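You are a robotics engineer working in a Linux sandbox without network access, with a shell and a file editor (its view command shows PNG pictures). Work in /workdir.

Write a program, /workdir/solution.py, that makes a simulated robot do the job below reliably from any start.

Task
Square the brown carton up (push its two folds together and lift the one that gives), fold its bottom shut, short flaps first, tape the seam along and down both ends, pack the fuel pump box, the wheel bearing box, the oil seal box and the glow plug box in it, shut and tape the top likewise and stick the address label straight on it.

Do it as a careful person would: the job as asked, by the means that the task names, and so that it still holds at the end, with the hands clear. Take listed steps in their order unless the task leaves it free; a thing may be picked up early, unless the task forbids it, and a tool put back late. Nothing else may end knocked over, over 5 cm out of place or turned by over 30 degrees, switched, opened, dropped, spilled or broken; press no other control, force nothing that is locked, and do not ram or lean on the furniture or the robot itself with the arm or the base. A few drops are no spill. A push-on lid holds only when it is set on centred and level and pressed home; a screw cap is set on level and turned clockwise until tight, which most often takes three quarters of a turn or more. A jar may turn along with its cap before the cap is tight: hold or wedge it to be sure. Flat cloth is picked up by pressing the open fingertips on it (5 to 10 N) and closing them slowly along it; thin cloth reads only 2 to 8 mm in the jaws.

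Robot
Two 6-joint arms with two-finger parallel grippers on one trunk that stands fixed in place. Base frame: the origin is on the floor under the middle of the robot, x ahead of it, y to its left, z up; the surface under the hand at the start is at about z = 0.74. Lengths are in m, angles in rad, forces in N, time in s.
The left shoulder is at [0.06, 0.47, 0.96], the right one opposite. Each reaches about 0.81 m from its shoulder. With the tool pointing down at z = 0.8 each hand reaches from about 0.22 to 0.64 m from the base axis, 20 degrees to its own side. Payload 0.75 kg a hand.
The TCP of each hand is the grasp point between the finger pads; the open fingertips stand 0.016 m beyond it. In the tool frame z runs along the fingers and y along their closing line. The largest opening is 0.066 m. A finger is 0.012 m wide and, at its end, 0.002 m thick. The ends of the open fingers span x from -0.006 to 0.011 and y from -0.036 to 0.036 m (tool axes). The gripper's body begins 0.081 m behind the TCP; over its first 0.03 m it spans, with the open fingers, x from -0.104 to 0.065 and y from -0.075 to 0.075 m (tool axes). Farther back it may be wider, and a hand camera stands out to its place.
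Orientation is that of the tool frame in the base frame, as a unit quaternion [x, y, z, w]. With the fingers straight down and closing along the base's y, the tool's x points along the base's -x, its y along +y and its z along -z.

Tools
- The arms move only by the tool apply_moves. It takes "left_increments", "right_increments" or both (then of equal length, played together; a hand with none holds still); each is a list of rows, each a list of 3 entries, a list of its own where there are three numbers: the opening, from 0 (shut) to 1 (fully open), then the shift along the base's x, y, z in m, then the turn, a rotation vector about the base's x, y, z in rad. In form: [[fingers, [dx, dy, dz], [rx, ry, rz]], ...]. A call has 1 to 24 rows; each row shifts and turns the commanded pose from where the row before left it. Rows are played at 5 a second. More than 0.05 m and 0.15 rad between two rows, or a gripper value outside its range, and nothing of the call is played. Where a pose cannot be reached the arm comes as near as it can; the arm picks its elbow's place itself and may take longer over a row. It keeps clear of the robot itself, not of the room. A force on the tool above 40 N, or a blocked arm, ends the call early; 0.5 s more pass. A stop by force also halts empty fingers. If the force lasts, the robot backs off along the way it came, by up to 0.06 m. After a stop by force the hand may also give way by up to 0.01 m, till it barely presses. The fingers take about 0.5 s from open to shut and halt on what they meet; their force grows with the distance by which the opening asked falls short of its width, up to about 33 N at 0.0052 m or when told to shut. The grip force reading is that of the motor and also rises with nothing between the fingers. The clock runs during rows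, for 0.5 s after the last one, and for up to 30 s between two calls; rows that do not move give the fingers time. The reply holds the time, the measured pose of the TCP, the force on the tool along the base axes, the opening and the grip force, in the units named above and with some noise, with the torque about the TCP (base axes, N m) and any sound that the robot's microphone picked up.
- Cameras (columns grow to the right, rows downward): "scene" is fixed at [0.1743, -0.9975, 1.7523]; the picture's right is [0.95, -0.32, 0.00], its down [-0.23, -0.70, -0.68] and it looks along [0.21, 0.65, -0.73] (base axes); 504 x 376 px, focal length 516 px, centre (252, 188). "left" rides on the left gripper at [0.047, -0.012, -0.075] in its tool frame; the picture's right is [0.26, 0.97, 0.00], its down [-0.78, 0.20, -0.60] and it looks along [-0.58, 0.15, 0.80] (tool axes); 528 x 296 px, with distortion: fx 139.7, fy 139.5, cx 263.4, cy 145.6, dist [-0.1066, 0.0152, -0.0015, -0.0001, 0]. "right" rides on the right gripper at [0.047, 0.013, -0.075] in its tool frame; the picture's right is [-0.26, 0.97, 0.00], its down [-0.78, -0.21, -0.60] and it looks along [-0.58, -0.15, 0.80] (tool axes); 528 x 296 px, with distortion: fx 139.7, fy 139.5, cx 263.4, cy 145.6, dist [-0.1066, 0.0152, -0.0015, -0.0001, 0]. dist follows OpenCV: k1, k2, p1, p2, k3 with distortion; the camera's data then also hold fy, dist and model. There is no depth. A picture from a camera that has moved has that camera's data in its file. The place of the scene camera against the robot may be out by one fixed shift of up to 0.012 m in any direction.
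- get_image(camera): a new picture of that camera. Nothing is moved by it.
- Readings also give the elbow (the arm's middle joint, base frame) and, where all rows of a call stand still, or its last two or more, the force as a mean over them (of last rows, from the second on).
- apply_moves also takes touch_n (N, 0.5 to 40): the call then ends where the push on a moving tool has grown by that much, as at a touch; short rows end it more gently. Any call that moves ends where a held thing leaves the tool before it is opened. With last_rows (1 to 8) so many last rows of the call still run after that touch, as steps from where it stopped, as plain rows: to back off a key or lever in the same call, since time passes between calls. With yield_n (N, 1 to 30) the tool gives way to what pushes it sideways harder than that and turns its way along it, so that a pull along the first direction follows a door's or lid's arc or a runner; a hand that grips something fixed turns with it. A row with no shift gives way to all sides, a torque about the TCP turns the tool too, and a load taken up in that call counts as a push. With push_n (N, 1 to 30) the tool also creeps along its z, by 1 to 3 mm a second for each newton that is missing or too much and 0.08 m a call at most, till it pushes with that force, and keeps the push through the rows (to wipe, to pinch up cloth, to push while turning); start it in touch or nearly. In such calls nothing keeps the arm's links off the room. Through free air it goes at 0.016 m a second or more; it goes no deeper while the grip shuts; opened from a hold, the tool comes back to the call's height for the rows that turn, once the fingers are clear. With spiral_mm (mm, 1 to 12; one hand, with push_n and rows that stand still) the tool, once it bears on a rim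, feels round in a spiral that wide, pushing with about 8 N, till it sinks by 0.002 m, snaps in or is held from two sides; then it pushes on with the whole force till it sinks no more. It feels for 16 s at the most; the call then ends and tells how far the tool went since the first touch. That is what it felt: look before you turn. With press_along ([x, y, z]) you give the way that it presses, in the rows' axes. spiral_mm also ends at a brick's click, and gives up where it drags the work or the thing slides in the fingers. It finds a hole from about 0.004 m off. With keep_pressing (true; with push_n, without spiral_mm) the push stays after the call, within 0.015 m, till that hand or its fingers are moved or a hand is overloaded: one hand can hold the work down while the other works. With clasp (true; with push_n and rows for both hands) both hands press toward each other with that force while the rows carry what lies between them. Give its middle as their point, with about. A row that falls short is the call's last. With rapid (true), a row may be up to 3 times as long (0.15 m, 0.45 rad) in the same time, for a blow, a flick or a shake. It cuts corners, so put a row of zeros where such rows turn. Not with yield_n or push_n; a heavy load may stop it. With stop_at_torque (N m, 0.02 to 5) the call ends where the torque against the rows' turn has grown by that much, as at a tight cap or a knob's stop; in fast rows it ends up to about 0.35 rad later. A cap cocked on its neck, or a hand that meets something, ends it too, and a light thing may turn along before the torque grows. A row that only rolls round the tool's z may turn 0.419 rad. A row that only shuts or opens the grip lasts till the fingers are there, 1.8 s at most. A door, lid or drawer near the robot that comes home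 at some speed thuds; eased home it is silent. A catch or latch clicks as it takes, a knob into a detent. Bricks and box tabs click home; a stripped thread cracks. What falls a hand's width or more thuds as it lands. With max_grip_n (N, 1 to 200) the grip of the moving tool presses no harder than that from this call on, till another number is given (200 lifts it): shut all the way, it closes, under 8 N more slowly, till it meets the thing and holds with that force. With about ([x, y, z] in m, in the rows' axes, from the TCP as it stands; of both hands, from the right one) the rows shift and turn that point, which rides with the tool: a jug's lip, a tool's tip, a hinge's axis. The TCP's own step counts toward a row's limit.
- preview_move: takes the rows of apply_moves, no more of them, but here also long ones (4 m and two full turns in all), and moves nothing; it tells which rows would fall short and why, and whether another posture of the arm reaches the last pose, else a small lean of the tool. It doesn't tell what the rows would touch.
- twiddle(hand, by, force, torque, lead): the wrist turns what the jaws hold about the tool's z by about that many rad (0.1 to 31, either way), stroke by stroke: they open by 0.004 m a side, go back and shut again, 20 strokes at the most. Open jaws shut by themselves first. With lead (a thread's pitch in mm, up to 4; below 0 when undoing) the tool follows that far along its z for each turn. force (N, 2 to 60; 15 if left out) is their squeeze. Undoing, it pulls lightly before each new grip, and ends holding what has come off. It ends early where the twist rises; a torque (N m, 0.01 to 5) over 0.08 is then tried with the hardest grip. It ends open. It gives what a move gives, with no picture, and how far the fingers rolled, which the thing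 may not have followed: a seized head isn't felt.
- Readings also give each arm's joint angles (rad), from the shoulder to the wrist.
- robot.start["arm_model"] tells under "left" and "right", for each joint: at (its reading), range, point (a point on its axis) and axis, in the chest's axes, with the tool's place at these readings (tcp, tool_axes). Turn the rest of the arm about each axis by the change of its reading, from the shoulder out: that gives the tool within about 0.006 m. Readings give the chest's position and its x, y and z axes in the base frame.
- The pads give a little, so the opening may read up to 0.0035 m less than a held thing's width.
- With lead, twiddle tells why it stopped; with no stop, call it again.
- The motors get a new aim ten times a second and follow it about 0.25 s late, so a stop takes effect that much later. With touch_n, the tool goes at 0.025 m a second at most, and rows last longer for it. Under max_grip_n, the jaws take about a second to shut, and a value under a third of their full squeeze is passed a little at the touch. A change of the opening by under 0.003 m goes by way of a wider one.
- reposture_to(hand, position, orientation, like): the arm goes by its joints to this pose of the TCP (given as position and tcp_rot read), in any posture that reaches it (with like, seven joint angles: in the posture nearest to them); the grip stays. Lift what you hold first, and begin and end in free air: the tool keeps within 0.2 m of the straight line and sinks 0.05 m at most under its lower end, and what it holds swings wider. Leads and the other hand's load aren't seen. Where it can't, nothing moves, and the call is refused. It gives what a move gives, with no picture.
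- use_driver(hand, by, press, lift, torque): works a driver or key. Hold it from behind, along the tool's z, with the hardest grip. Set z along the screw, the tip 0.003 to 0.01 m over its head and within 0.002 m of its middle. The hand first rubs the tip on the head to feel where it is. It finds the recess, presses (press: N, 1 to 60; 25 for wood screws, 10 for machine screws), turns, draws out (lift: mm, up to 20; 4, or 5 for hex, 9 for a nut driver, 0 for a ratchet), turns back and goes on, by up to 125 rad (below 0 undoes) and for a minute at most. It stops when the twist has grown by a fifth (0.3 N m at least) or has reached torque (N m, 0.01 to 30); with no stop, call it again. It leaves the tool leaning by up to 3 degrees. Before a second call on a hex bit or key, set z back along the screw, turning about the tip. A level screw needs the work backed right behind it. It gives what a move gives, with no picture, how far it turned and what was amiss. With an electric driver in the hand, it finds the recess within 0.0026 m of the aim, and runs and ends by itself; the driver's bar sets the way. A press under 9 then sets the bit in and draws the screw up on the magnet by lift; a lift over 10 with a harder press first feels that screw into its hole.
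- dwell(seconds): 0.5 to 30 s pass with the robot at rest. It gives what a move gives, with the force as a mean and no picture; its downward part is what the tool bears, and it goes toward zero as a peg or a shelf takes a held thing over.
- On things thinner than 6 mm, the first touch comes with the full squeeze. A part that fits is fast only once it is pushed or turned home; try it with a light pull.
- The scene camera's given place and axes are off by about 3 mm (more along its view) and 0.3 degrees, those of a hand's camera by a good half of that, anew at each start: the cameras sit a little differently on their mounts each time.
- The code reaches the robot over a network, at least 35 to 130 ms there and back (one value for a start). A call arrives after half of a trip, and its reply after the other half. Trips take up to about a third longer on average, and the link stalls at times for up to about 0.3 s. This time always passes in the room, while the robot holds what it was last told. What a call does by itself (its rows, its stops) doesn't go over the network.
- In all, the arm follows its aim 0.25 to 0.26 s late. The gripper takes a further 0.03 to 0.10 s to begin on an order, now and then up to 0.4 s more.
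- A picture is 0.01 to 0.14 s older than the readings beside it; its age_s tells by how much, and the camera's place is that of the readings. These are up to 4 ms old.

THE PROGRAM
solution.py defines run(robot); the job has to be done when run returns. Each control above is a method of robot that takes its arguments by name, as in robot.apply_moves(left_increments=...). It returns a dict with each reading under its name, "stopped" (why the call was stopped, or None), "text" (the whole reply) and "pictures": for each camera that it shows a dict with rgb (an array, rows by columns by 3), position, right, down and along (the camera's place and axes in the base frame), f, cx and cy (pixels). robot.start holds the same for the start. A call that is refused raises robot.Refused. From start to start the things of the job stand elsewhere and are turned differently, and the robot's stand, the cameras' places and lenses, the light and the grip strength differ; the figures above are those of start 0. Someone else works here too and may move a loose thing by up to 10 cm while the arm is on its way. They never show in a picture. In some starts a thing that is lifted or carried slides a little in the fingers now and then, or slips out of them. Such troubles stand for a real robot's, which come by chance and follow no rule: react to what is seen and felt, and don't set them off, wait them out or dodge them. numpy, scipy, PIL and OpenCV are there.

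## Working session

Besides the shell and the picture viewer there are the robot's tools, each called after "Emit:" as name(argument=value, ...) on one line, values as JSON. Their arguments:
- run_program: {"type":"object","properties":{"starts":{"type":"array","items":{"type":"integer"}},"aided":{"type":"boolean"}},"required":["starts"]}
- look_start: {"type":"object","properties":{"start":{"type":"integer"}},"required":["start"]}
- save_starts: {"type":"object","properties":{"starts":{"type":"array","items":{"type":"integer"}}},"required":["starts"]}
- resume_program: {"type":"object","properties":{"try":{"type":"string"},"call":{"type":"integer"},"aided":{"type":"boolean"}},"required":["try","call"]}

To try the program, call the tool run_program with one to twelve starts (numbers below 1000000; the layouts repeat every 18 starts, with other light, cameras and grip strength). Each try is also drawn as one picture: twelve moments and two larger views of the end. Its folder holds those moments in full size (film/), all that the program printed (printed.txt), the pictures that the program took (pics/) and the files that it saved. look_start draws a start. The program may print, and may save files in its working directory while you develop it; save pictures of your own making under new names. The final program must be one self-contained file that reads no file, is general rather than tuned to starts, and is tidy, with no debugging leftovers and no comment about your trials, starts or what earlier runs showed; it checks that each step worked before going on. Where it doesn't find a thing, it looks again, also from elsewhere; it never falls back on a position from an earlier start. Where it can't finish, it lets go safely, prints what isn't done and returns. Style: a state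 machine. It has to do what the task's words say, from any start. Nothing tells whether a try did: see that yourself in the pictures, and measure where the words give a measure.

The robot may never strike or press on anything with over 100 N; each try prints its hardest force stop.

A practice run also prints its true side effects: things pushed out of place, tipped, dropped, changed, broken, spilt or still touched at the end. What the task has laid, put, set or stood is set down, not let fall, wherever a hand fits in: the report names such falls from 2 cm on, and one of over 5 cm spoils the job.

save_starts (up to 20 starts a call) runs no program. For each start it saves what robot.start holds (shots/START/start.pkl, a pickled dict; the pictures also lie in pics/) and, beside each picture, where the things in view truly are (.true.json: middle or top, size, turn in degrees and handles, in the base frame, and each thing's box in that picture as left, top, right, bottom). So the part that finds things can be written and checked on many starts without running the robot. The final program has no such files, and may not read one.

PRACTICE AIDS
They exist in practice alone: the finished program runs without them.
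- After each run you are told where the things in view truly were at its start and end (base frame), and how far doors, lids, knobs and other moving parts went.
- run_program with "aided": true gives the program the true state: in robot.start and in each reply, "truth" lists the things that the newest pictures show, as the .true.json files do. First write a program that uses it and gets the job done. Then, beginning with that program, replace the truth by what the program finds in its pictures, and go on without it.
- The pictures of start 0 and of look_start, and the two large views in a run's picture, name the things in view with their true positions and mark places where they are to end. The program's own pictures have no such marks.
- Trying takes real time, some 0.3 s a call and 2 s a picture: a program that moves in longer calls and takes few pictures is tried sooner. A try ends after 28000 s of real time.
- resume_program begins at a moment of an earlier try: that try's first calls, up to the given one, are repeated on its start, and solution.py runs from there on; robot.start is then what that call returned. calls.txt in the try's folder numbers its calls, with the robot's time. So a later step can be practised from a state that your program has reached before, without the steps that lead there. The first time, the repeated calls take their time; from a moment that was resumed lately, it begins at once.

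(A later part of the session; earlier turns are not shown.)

```bash
cd /workdir; ls; ls runs | tail -30; wc -l src/*.py; cat src/67_recover.py
```

```text
__pycache__
dev
keep
pics
runs
shots
solution.py
src
start0
v
093_start8
093_start9
094_start19
094_start21
094_start22
094_start23
094_start24
094_start25
094_start27
094_start28
094_start29
094_start30
094_start31
094_start34
095_start23
095_start27
096_start23
097_start23
098_start15
098_start16
098_start2
098_start21
098_start27
098_start36
098_start38
098_start44
098_start50
098_start51
098_start53
098_start6
   125 src/10_geometry.py
    82 src/20_kinematics.py
   253 src/30_vision.py
   419 src/40_things.py
   362 src/50_motion.py
   184 src/60_job.py
   157 src/61_square.py
   107 src/62_fold.py
   166 src/63_tape.py
    98 src/64_turn.py
   177 src/65_pack.py
    99 src/66_label.py
    99 src/67_recover.py
  2328 total
    # -------- when a step fails

    def recover(self):
        """Frees the hands, finds out where things are now and names the step to go on with."""
        right = self.right
        if self.failed == "lift" and right.width > 0.0006:
            self.lower(right)
        for arm in self.rig.arms:
            arm.back_off()
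        if len(right.cargo) and self.gun in self.in_hand:
            self.park(self.left)
            return "put_gun_back"
        if len(right.cargo) and self.carton and self.carton.hanging:
            if self.failed == "square_up":
                right.travel(SHOWN)
            return self.failed
        if len(self.left.cargo) and self.failed == "lay_label" and self.visits["lay_label"] % 2:
            return "lay_label"
        for arm in self.rig.arms:
            if len(arm.cargo):
                self.lower(arm)
            self.park(arm)
        if self.failed == "survey":
            return "survey"
        if not self.carton or self.carton.hanging and self.failed != "stand_up":
            self.carton = None
            self.search(self.flat)
            return "lay_out"
        shots = list(self.roam())
        self.find_carton(shots)
        for box in self.boxes:
            if box in self.in_hand:
                self.find_fallen(box, shots)
            elif box not in self.packed:
                locate(box, shots, self.standing(box))
        if self.gun in self.in_hand:
            self.search(self.gun)
            self.in_hand.remove(self.gun)
        if self.failed in SEALING:
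            return "check_tape" if self.carton.flaps[UPPER, [LEFT, RIGHT]].min() > 80 else "fold_long"
        return RESUME.get(self.failed, self.failed)

    def find_carton(self, shots):
        carton = self.carton
        if carton.hanging:
            frame, carton.hanging = carton.frame(), False
            carton.put(pose(place(frame) * FLAT + Z * (BENCH + HINGES[LEFT] + FLAP), yawed(azimuth(frame[:3, 0]))))
        base, before, trials = carton.base, carton.x.copy(), []
        guesses = [carton.flaps[UPPER].copy()]
        if self.failed in SEALING and self.seams <= self.upright:
            guesses += [np.minimum(guesses[0], SPRUNG), SPRUNG]
        for guess in guesses:
            carton.base, carton.x = base, before.copy()
            carton.flaps[UPPER] = guess
            self.follow(shots, shift=0.025, turn=10, corner=2, flaps=15)
            self.follow(shots, corner=1.5, flaps=6)
            log('   carton',guess,'%.2f'%carton.quality,cstr(carton)) #DEV
            trials.append((carton.quality, carton.base, carton.x.copy()))
        _, carton.base, carton.x = max(trials, key=first)

    def lower(self, arm):
        """Sets down what a hand holds on whatever is under it, and lets go."""
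        with suppress(Trouble):
            arm.feel(-Z, 0.35, force=4, step=0.005)
        arm.release(min(arm.width / OPENING + 0.3, 1.0))
        arm.back_off()

    def give_up(self):
        for arm in self.rig.arms:
            with suppress(Trouble):
                arm.back_off()
                if len(arm.cargo):
                    self.lower(arm)
                self.park(arm)
        steps = {"square the carton up": self.carton and not self.carton.hanging,
                 "fold and tape its bottom": self.seams > 0,
                 **{f"pack the {box.name}": box in self.packed for box in self.boxes},
                 "fold and tape its top": self.seams > 1, "stick the label straight on it": False}
        print("Not done:", ", ".join(step for step, done in steps.items() if not done))
        return "done"

    def advance(self, state):
        """Runs one state and names the next."""
        self.visits[state] += 1
        if self.visits[state] > VISITS.get(state, 6):
            return "give_up"
        try:
            return getattr(self, state)()
        except Trouble as trouble:
            print(f"{state}: {trouble}")
            log('TROUBLE',state,trouble); show('',*self.rig.arms); truth('trouble','scene','left','right') #DEV
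            self.failed = self.failed if state == "recover" else state
            return "recover"


def run(robot):
    job, state = Job(robot), "survey"
    while state != "done":
        state = job.advance(state)
```

```bash
cd /workdir; cat src/63_tape.py; cat src/60_job.py
```

```text
    # -------- taping

    def take_gun(self):
        gun, arm = self.gun, self.right

        def grip(turn, slant):
            return gun.frame() @ pose(HeldGun.GRIP, leaning(turn, slant, 180))

        def ease(how):
            grips = [grip(*how), self.gun_home() @ inv(gun.frame()) @ grip(*how)]
            return min(1.18, *(arm.posture_for([raised(frame, 0.12), frame], 1)[1] for frame in grips))

        how = max(product((0, 5, -5, 10, -10), (42, 36, 30, 24)), key=ease)
        arm.grip = 0.75
        arm.travel(raised(grip(*how), 0.1), grip(*how), wrist=1)
        if not self.still_there(gun, "right", "scene"):
            return "take_gun"
        arm.move(raised(grip(*how), 0.04))
        arm.settle()
        if not self.still_there(gun, "right", "scene"):
            return "take_gun"
        self.borrowed = self.gun_home()
        self.gun_place = self.borrowed @ inv(gun.frame()) @ grip(*how)
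        arm.move(grip(*how), speed=0.05)
        arm.settle()
        arm.fingers(0.0)
        if not 0.017 < arm.width < 0.026:
            raise Trouble("the right hand missed the tape gun's handle")
        self.in_hand.add(gun)
        self.held_gun = HeldGun(arm, how[1])
        arm.loads["gun"] = (-Z * 4.1, apply(self.held_gun.hold(), (0.02, 0, 0.029)))
        arm.shift(Z * 0.12, speed=0.06)
        self.follow_gun(vec(0.004, 0.001, 0.004, 3, 12, 3))
        return "put_gun_back" if self.seams > self.upright else "tape"

    def gun_home(self):
        """Where the gun is to be put back: where it was taken from, even if it has been dropped since."""
        return self.gun.frame() if self.borrowed is None else self.borrowed

    def follow_gun(self, spread):
        gun, arm = self.held_gun, self.right
        if not 0.017 < arm.width < 0.026:
            raise Trouble("the tape gun has slipped out of the hand")
        gun.believe(spread)
        fit([gun], self.look("right", "left", "scene"), [gun], (16, 8), self.standing())
        spots = [gun.HANDLE - X * 0.04, gun.HANDLE, gun.ROLLER - X * 0.015, *circle(gun.ROLL, 0.028, 5)[:, 0]]
        arm.take(apply(gun.frame(), spots), 0.032)

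    def roller_at(self, along, height, lean):
        """The right hand's frame for the roller's axis over the seam; lean: that of the handle toward NEAR."""
        course, across, _ = axes(self.carton.frame()).T
        nose = -Z * np.cos(rad(lean)) - course * np.sin(rad(lean))
        axis = place(self.carton.frame()) + course * along + Z * (TOP + height)
        gun = pose(axis, np.column_stack([nose, np.cross(across, nose), across])) @ pose(-Gun.ROLLER)
        return gun @ inv(self.held_gun.hold())

    def tape(self):
        """One strip: up the FAR wall, along the seam and down the NEAR wall."""
        carton, left, right, roller = self.carton, self.left, self.right, self.roller_at
        course, across, _ = axes(carton.frame()).T
        wall, down, holding = LENGTH / 2 + CARD + ROLLER, -0.06, "press" in left.loads

        def along():
            return apply(inv(carton.frame()) @ self.held_gun.frame(), Gun.ROLLER)[0]

        def twist():
            return abs(right.torque @ across - free)

        def bear(direction):
            """Leans on a wall till the twist in the wrist shows that the roller presses hard enough."""
            for _ in range(9):
                if twist() > 0.83:
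                    return
                right.shift(direction * 0.004)
            raise Trouble("the roller does not bear on the carton's wall")

        if not holding:
            self.brace(0.062, -0.03)
        right.travel(roller(-wall - 0.04, -0.04, -8), roller(-wall, ROLLER, -8), roller(0, ROLLER, 15),
                     roller(wall, ROLLER, 56), roller(wall, down, 56), roller(wall + 0.02, 0.06, 36))
        self.follow_gun(vec(0.002, 0.001, 0.002, 2, 4, 3))
        right.move(roller(-wall - 0.02, down, -8))
        right.settle()
        free, point = right.torque @ across, apply(self.held_gun.hold(), Gun.ROLLER)
        right.move(roller(-wall, down, -8), speed=0.04)
        right.press(course * 5.5, point)
        bear(course)
        gunlog(self,'on wall') #DEV
        right.shift(Z * (-down - 0.012), speed=0.04)
        over = along() + 2 * ROLLER
        for _ in range(30):
            right.shift(Z * 0.002 if twist() > 0.72 else course * 0.005)
            if along() > over:
                break
        right.press(-Z * 11, aim=roller(along() + 0.005, ROLLER, -8))
        gunlog(self,'on top') #DEV
        right.move(roller(-0.04, ROLLER, 8), roller(0.015, ROLLER, 18), speed=0.05)
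        gunlog(self,'half') #DEV
        if holding:
            self.brace(0.062, -0.03)
        right.move(roller(wall - ROLLER - 0.008, ROLLER, 24), speed=0.05)
        gunlog(self,'end') #DEV
        right.press(-Z * 7)
        right.move(roller(wall, ROLLER, 34), roller(wall + 0.012, 0.004, 56), speed=0.06)
        gunlog(self,'past') #DEV
        right.press(-course * 5.5, aim=roller(wall, -0.01, 56))
        bear(-course)
        gunlog(self,'near wall') #DEV
        right.shift(Z * (down + 0.01), speed=0.04)
        gunlog(self,'down') #DEV
        right.move(shifted(turned(right.aim, spin(across * rad(-22)), apply(right.aim, point)), course * -0.006))
        gunlog(self,'cut') #DEV
        right.let_up(course * 0.03)
        right.move(roller(wall + 0.02, 0.06, 36), speed=0.06)
        left.let_up(Z * 0.03 - across * 0.03)
        self.park(left)
        return "put_gun_back"

    def put_gun_back(self):
        arm, grip = self.right, self.gun_place
        arm.travel(raised(grip, 0.1), grip)
        arm.move(raised(grip, 0.03))
        arm.settle()
        arm.move(raised(grip, 0.008), speed=0.05)
        arm.loads.clear()
        arm.move(grip, speed=0.03)
        arm.release(0.75)
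        arm.shift(Z * 0.1)
        self.in_hand.remove(self.gun)
        self.find_again(self.gun, "right", "scene")
        return "check_tape"

    def check_tape(self):
        """Looks at both ends and the seam: tape is more colourful than the card beside it."""
        carton, arm, shots = self.carton, self.right, []
        arm.grip = 1.0
        for wall, inward, toward in ((FAR, -0.075, 180), (NEAR, -0.045, 180)):
            toward += azimuth(carton.walls()[2][wall])
            arm.travel(*arm.choose([[pose(carton.near(wall, inward + back, 0.05), leaning(toward, tilt))]
                                    for back, tilt in product((0, 0.015), (0, -10))]))
            shots += self.look("right")
        carton.flaps[UPPER] = 90
        self.follow(shots + self.look("scene"), shift=0.01, turn=3, corner=1.5)
        end, frame = LENGTH / 2 + CARD, carton.frame()
        run = np.arange(-end - 0.048, end + 0.048, 0.005)
        below = np.maximum(np.abs(run) - end, 0)
        outward = np.where(below[:, None] > 0, np.outer(np.sign(run), frame[:3, 0]), Z)
        taped = np.zeros(len(run), bool)
        for shot in shots:
            lines = apply(frame, [np.column_stack([run.clip(-end, end), run * 0 + y, TOP - below])
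                                  for y in (-0.012, 0.012, -0.04, 0.04)])
            colour, seen = shot.look_at(shot.hsv[..., 1].copy(), lines)
            seen &= ((place(shot.frame()) - lines) * outward).sum(2) > 0.02
            card = np.where(seen[2:], colour[2:], 1).min(0)
            taped |= (seen[:2] & (colour[:2] > card + 0.12)).any(0)
        log('   tape', ''.join('#' if t else '.' for t in taped)) #DEV
        parts = [taped[run < -end], taped[below == 0], taped[run > end]]
        if min(part.mean() for part in parts) < 0.8:
            return "take_gun"
        self.seams = 1 + self.upright
        shift, swing = difference(self.gun_home(), self.gun.frame())
        if norm(shift) > 0.025 or norm(swing) > rad(15):
            return "take_gun"
        self.borrowed = None
        return "take_label" if self.upright else "turn_over"

# ---------------------------------------------------------------- the job

def tip_at(point, tool):
    """The frame that has the middle of the fingertips at a point."""
    return pose(point - tool[:, 2] * FINGERTIP, tool)


def lower_tip_at(point, tool, opening):
    """The frame that has the lower one of the open fingertips at a point."""
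    return tip_at(point + tool[:, 1] * np.sign(tool[2, 1]) * opening * OPENING / 2, tool)


def raised(frame, height):
    return shifted(frame, Z * height)


def carton_axes(turn, rise):
    """The carton's axes with its length along an azimuth and its UPPER flaps raised out of the level."""
    return yawed(turn) @ spin(X * rad(90 - rise))


def into_flap(carton, slant):
    """Tool axes for a pinch on an UPPER long flap, from the carton's axes."""
    along, across, up = carton.T
    return facing(pointing(-up * np.cos(rad(slant)) - along * np.sin(rad(slant)), across), -along)


SURVEY = {"right": [((0.38, -0.50, 0.98), (0, 0, 0)), ((0.44, -0.42, 0.93), (-40, 15, 0))],
          "left": [((0.38, 0.16, 0.98), (0, 0, 0)), ((0.30, 0.22, 0.92), (-20, 30, 0)),
                   ((0.38, 0.02, 0.94), (-60, 40, 0)), ((0.36, 0.0, 1.0), (-70, 45, -90)),
                   ((0.40, 0.08, 0.92), (-90, 0, 0))],
          "right again": [((0.40, -0.22, 1.02), (0, 0, 0)), ((0.38, -0.04, 0.93), (30, 10, 0)),
                          ((0.34, -0.14, 0.94), (60, 45, 0)), ((0.42, -0.28, 0.98), (150, 15, 0)),
                          ((0.30, -0.32, 0.94), (20, 35, 0))]}
LOOKOUTS = {"left": np.array([(0.38, 0.22, 0.97), (0.36, 0.03, 1.0), (0.52, 0.2, 1.0)]),
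            "right": np.array([(0.36, -0.48, 0.98), (0.52, -0.4, 1.02), (0.4, -0.2, 1.04)])}
HANDOVER = vec(0.36, 0.0)              # where both hands reach the bench
HOOK = vec(0.012, -0.1258, 0)          # where, on the flat carton, a finger first meets its rim
SHOWN = pose((0.31, -0.2, 1.07), into_flap(carton_axes(-135, 50), 25))
COURSE = 150                           # the azimuth of the carton's length while it is worked on
ROLLER = 0.012                         # the radius of the tape gun's roller
BRIM = BENCH + 2 * HINGES[NEAR]        # nothing in the carton may stand higher
PACKING = 10                           # the hand's tilt toward the end of the carton that it fills
SPRUNG = vec(50, 80, 50, 80)           # the flaps' angles when they were shut but are let go untaped
CREASING = 3                           # seconds for which a flap is held bent
VISITS = {"survey": 2, "pack": 40, "take_gun": 12, "recover": 10}        # how often a state may come up; else 6
RESUME = {"stand_up": "fold_short", "lay_label": "take_label", "press_label": "check_label"}
SEALING = ("fold_long", "shut", "take_gun", "tape", "put_gun_back", "check_tape")
UNSEEN = [(pose((0.5, 0, 0.77)), vec(0.7, 1.6, 0.1)), (pose((0.72, -0.2, 0.87)), vec(0.3, 0.8, 0.28))]


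class Job:
    """The state machine. Each state is a method that does a step, checks it and names the next."""

    def __init__(self, robot):
        self.rig = Rig(robot, self.obstacles)
        self.left, self.right = self.rig.arms
        self.flat, self.gun, self.leaflet = FlatCarton("brown carton"), Gun("tape gun"), Leaflet("leaflet")
        self.feeder, self.boxes = Feeder("address label"), [Box(name) for name in BOXES]
        self.things = [self.flat, self.gun, self.leaflet, self.feeder, *self.boxes]
        self.carton, self.upright, self.in_hand, self.packed, self.seams = None, False, set(), [], 0
        self.visits, self.failed, self.borrowed = Counter(), None, None

    def standing(self, *ignored):
        """Everything that stands about and is not in a hand."""
        things = [thing for thing in self.things if thing.found] + [self.carton] * bool(self.carton)
        return [thing for thing in things if thing not in self.in_hand and thing not in ignored]

    def obstacles(self, *ignored):
        return [block for thing in self.standing(*ignored) for block in thing.blocks()] or UNSEEN

    def park(self, arm):
        """Takes an arm aside, to where it least hides the middle of the bench from the scene camera."""
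        def hiding(frame):
            q, merit = arm.posture_for([frame])
            balls = body(arm.side, q, OPENING) if merit > 1 else np.array([[*self.eye, 1.0]])
            lines = np.linspace(self.eye, np.column_stack([patch(0.3, 0.5, (0.42, -0.1)), np.full(16, 0.82)]), 40)
            return (norm(lines[:, :, None] - balls[:, :3], axis=3) < balls[:, 3] + 0.02).any((0, 2)).sum()

        side = -SIDES[arm.side]
        places = [(0.36, 0.27, 1.03), (0.33, 0.45, 1.03), (0.3, 0.62, 1.03), (0.45, 0.35, 1.08)]
        frames = [pose((x, y * side, z), leaning(azimuth(vec(x, y * side, 0) - SHOULDERS[arm.side]), 10))
                  for x, y, z in places]
        if min(norm(place(frame) - place(arm.aim)) for frame in frames) > 0.01:
            arm.travel(min(frames, key=hiding))

    def look(self, *cameras):
        return [self.rig.shot(camera) for camera in cameras]

    def room(self, *ignored):
        """A function that gives for points how far they are from the things on the bench."""
        return distance_to(self.obstacles(*ignored))

    def find_again(self, thing, *cameras):
        """Looks where a thing is now, from elsewhere too if need be; tells how far it is from where it was."""
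        before, shots = thing.x.copy(), self.look(*cameras)
        if not locate(thing, shots, self.standing(thing), before, 0.13):
            self.search(thing)
            return np.inf
        thing.x[2] = before[2] + wrap(thing.x[2] - before[2], thing.symmetry)
        return norm(thing.x[:2] - before[:2])

    def still_there(self, thing, *cameras):
        """Looks at a thing till two looks agree; tells whether it has stayed near where it was."""
        before = thing.x.copy()
        for _ in range(6):
            change = self.find_again(thing, *cameras)
            if change < 0.002 or change == np.inf:
                break
        return change < 0.002 and norm(thing.x[:2] - before[:2]) < 0.012 and abs(thing.x[2] - before[2]) < 12

    def roam(self):
        """Pictures from all over the bench, by the hands that are free and at last by the scene camera."""
        for arm in (arm for arm in self.rig.arms if not arm.loads and not len(arm.cargo)):
            for where in LOOKOUTS[arm.side]:
                with suppress(Trouble):
                    arm.travel(pose(where, leaning(azimuth(where - SHOULDERS[arm.side]), 10)))
                    yield self.rig.shot(arm.side)
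            self.park(arm)
        yield self.rig.shot("scene")

    def search(self, thing):
        for _ in range(2):
            if locate(thing, list(self.roam()), self.standing(thing)):
                thing.found = True
                return
        raise Trouble(f"the {thing.name} is not in sight")

    def drag(self, arm, thing, grip, goal):
        """Slides a thing over the bench with the fingertips pressed on its top."""
        arm.travel(raised(thing.frame() @ grip, 0.1), thing.frame() @ grip, goal @ grip)
        if not self.still_there(thing, arm.side, "scene"):
            return
        arm.move(raised(thing.frame() @ grip, 0.01))
        arm.settle()
        arm.touch(-Z, 0.025, f"the {thing.name}")
        arm.press(-Z * 4 + unit(place(goal) - place(thing.frame()) + Z * 1e-9) * FLAT * 3)
        arm.move(raised(goal @ grip, place(arm.aim)[2] - place(goal @ grip)[2]), speed=0.05)
        arm.let_up(Z * 0.12)
        thing.put(goal)
        self.find_again(thing, arm.side, "scene")

    def follow(self, shots, shift=0.008, turn=2.5, corner=0.0, flaps=0.0):
        """Lays the carton's model on new pictures; the numbers tell how far it may be out."""
        carton, trials = self.carton, []
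        free = (vec(1, 0.3, 0.8), vec(0.4, 1, 0.4)) if carton.hanging else (FLAT, Z)
        spread = np.r_[free[0] * shift, free[1] * turn, corner, np.broadcast_to(flaps, 4), np.zeros(4)]
        plays, others = [shot.play for shot in shots if shot.side], self.standing(carton)
        carton.put(carton.frame())
        before = carton.x.copy()
        for doubt, reaches in ((1, (14, 8)), (3, (30, 14, 8))):
            carton.x = before.copy()
            carton.believe(spread * doubt)
            fit([carton], shots, [carton], reaches, others)
            quality = fit([carton], shots, [carton, *plays], (), others).quality()
            trials.append((quality - 0.015 * doubt, quality, carton.x.copy()))
            if quality > 0.385:
                break
        _, carton.quality, carton.x = max(trials, key=first)
        if len(trials) > 1: log('   wide',['%.2f'%t[1] for t in trials]) #DEV

    def survey(self):
        rig, start = self.rig, self.rig.robot.start["pictures"]
        self.eye = np.array(start["scene"]["position"])
        shots = [rig.shot("scene", start["scene"])]
        for name, views in SURVEY.items():
            arm = getattr(self, name.split()[0])
            arm.reposture(arm.aim_q)
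            for where, how in views:
                arm.travel(pose(where, leaning(*how)))
                shots.append(rig.shot(arm.side))
            if name != "right":
                self.park(arm)
        shots.append(rig.shot("scene"))
        calibrate(rig, self.things, shots)
        self.edge = bench_edge([shots[0], shots[-1]])
        for arm in rig.arms:
            arm.aim_q = arm.q
        for thing in self.things:
            if not thing.found:
                self.search(thing)
        self.left_end = max(thing.x[1] for thing in self.things)
        return "lay_out"
```

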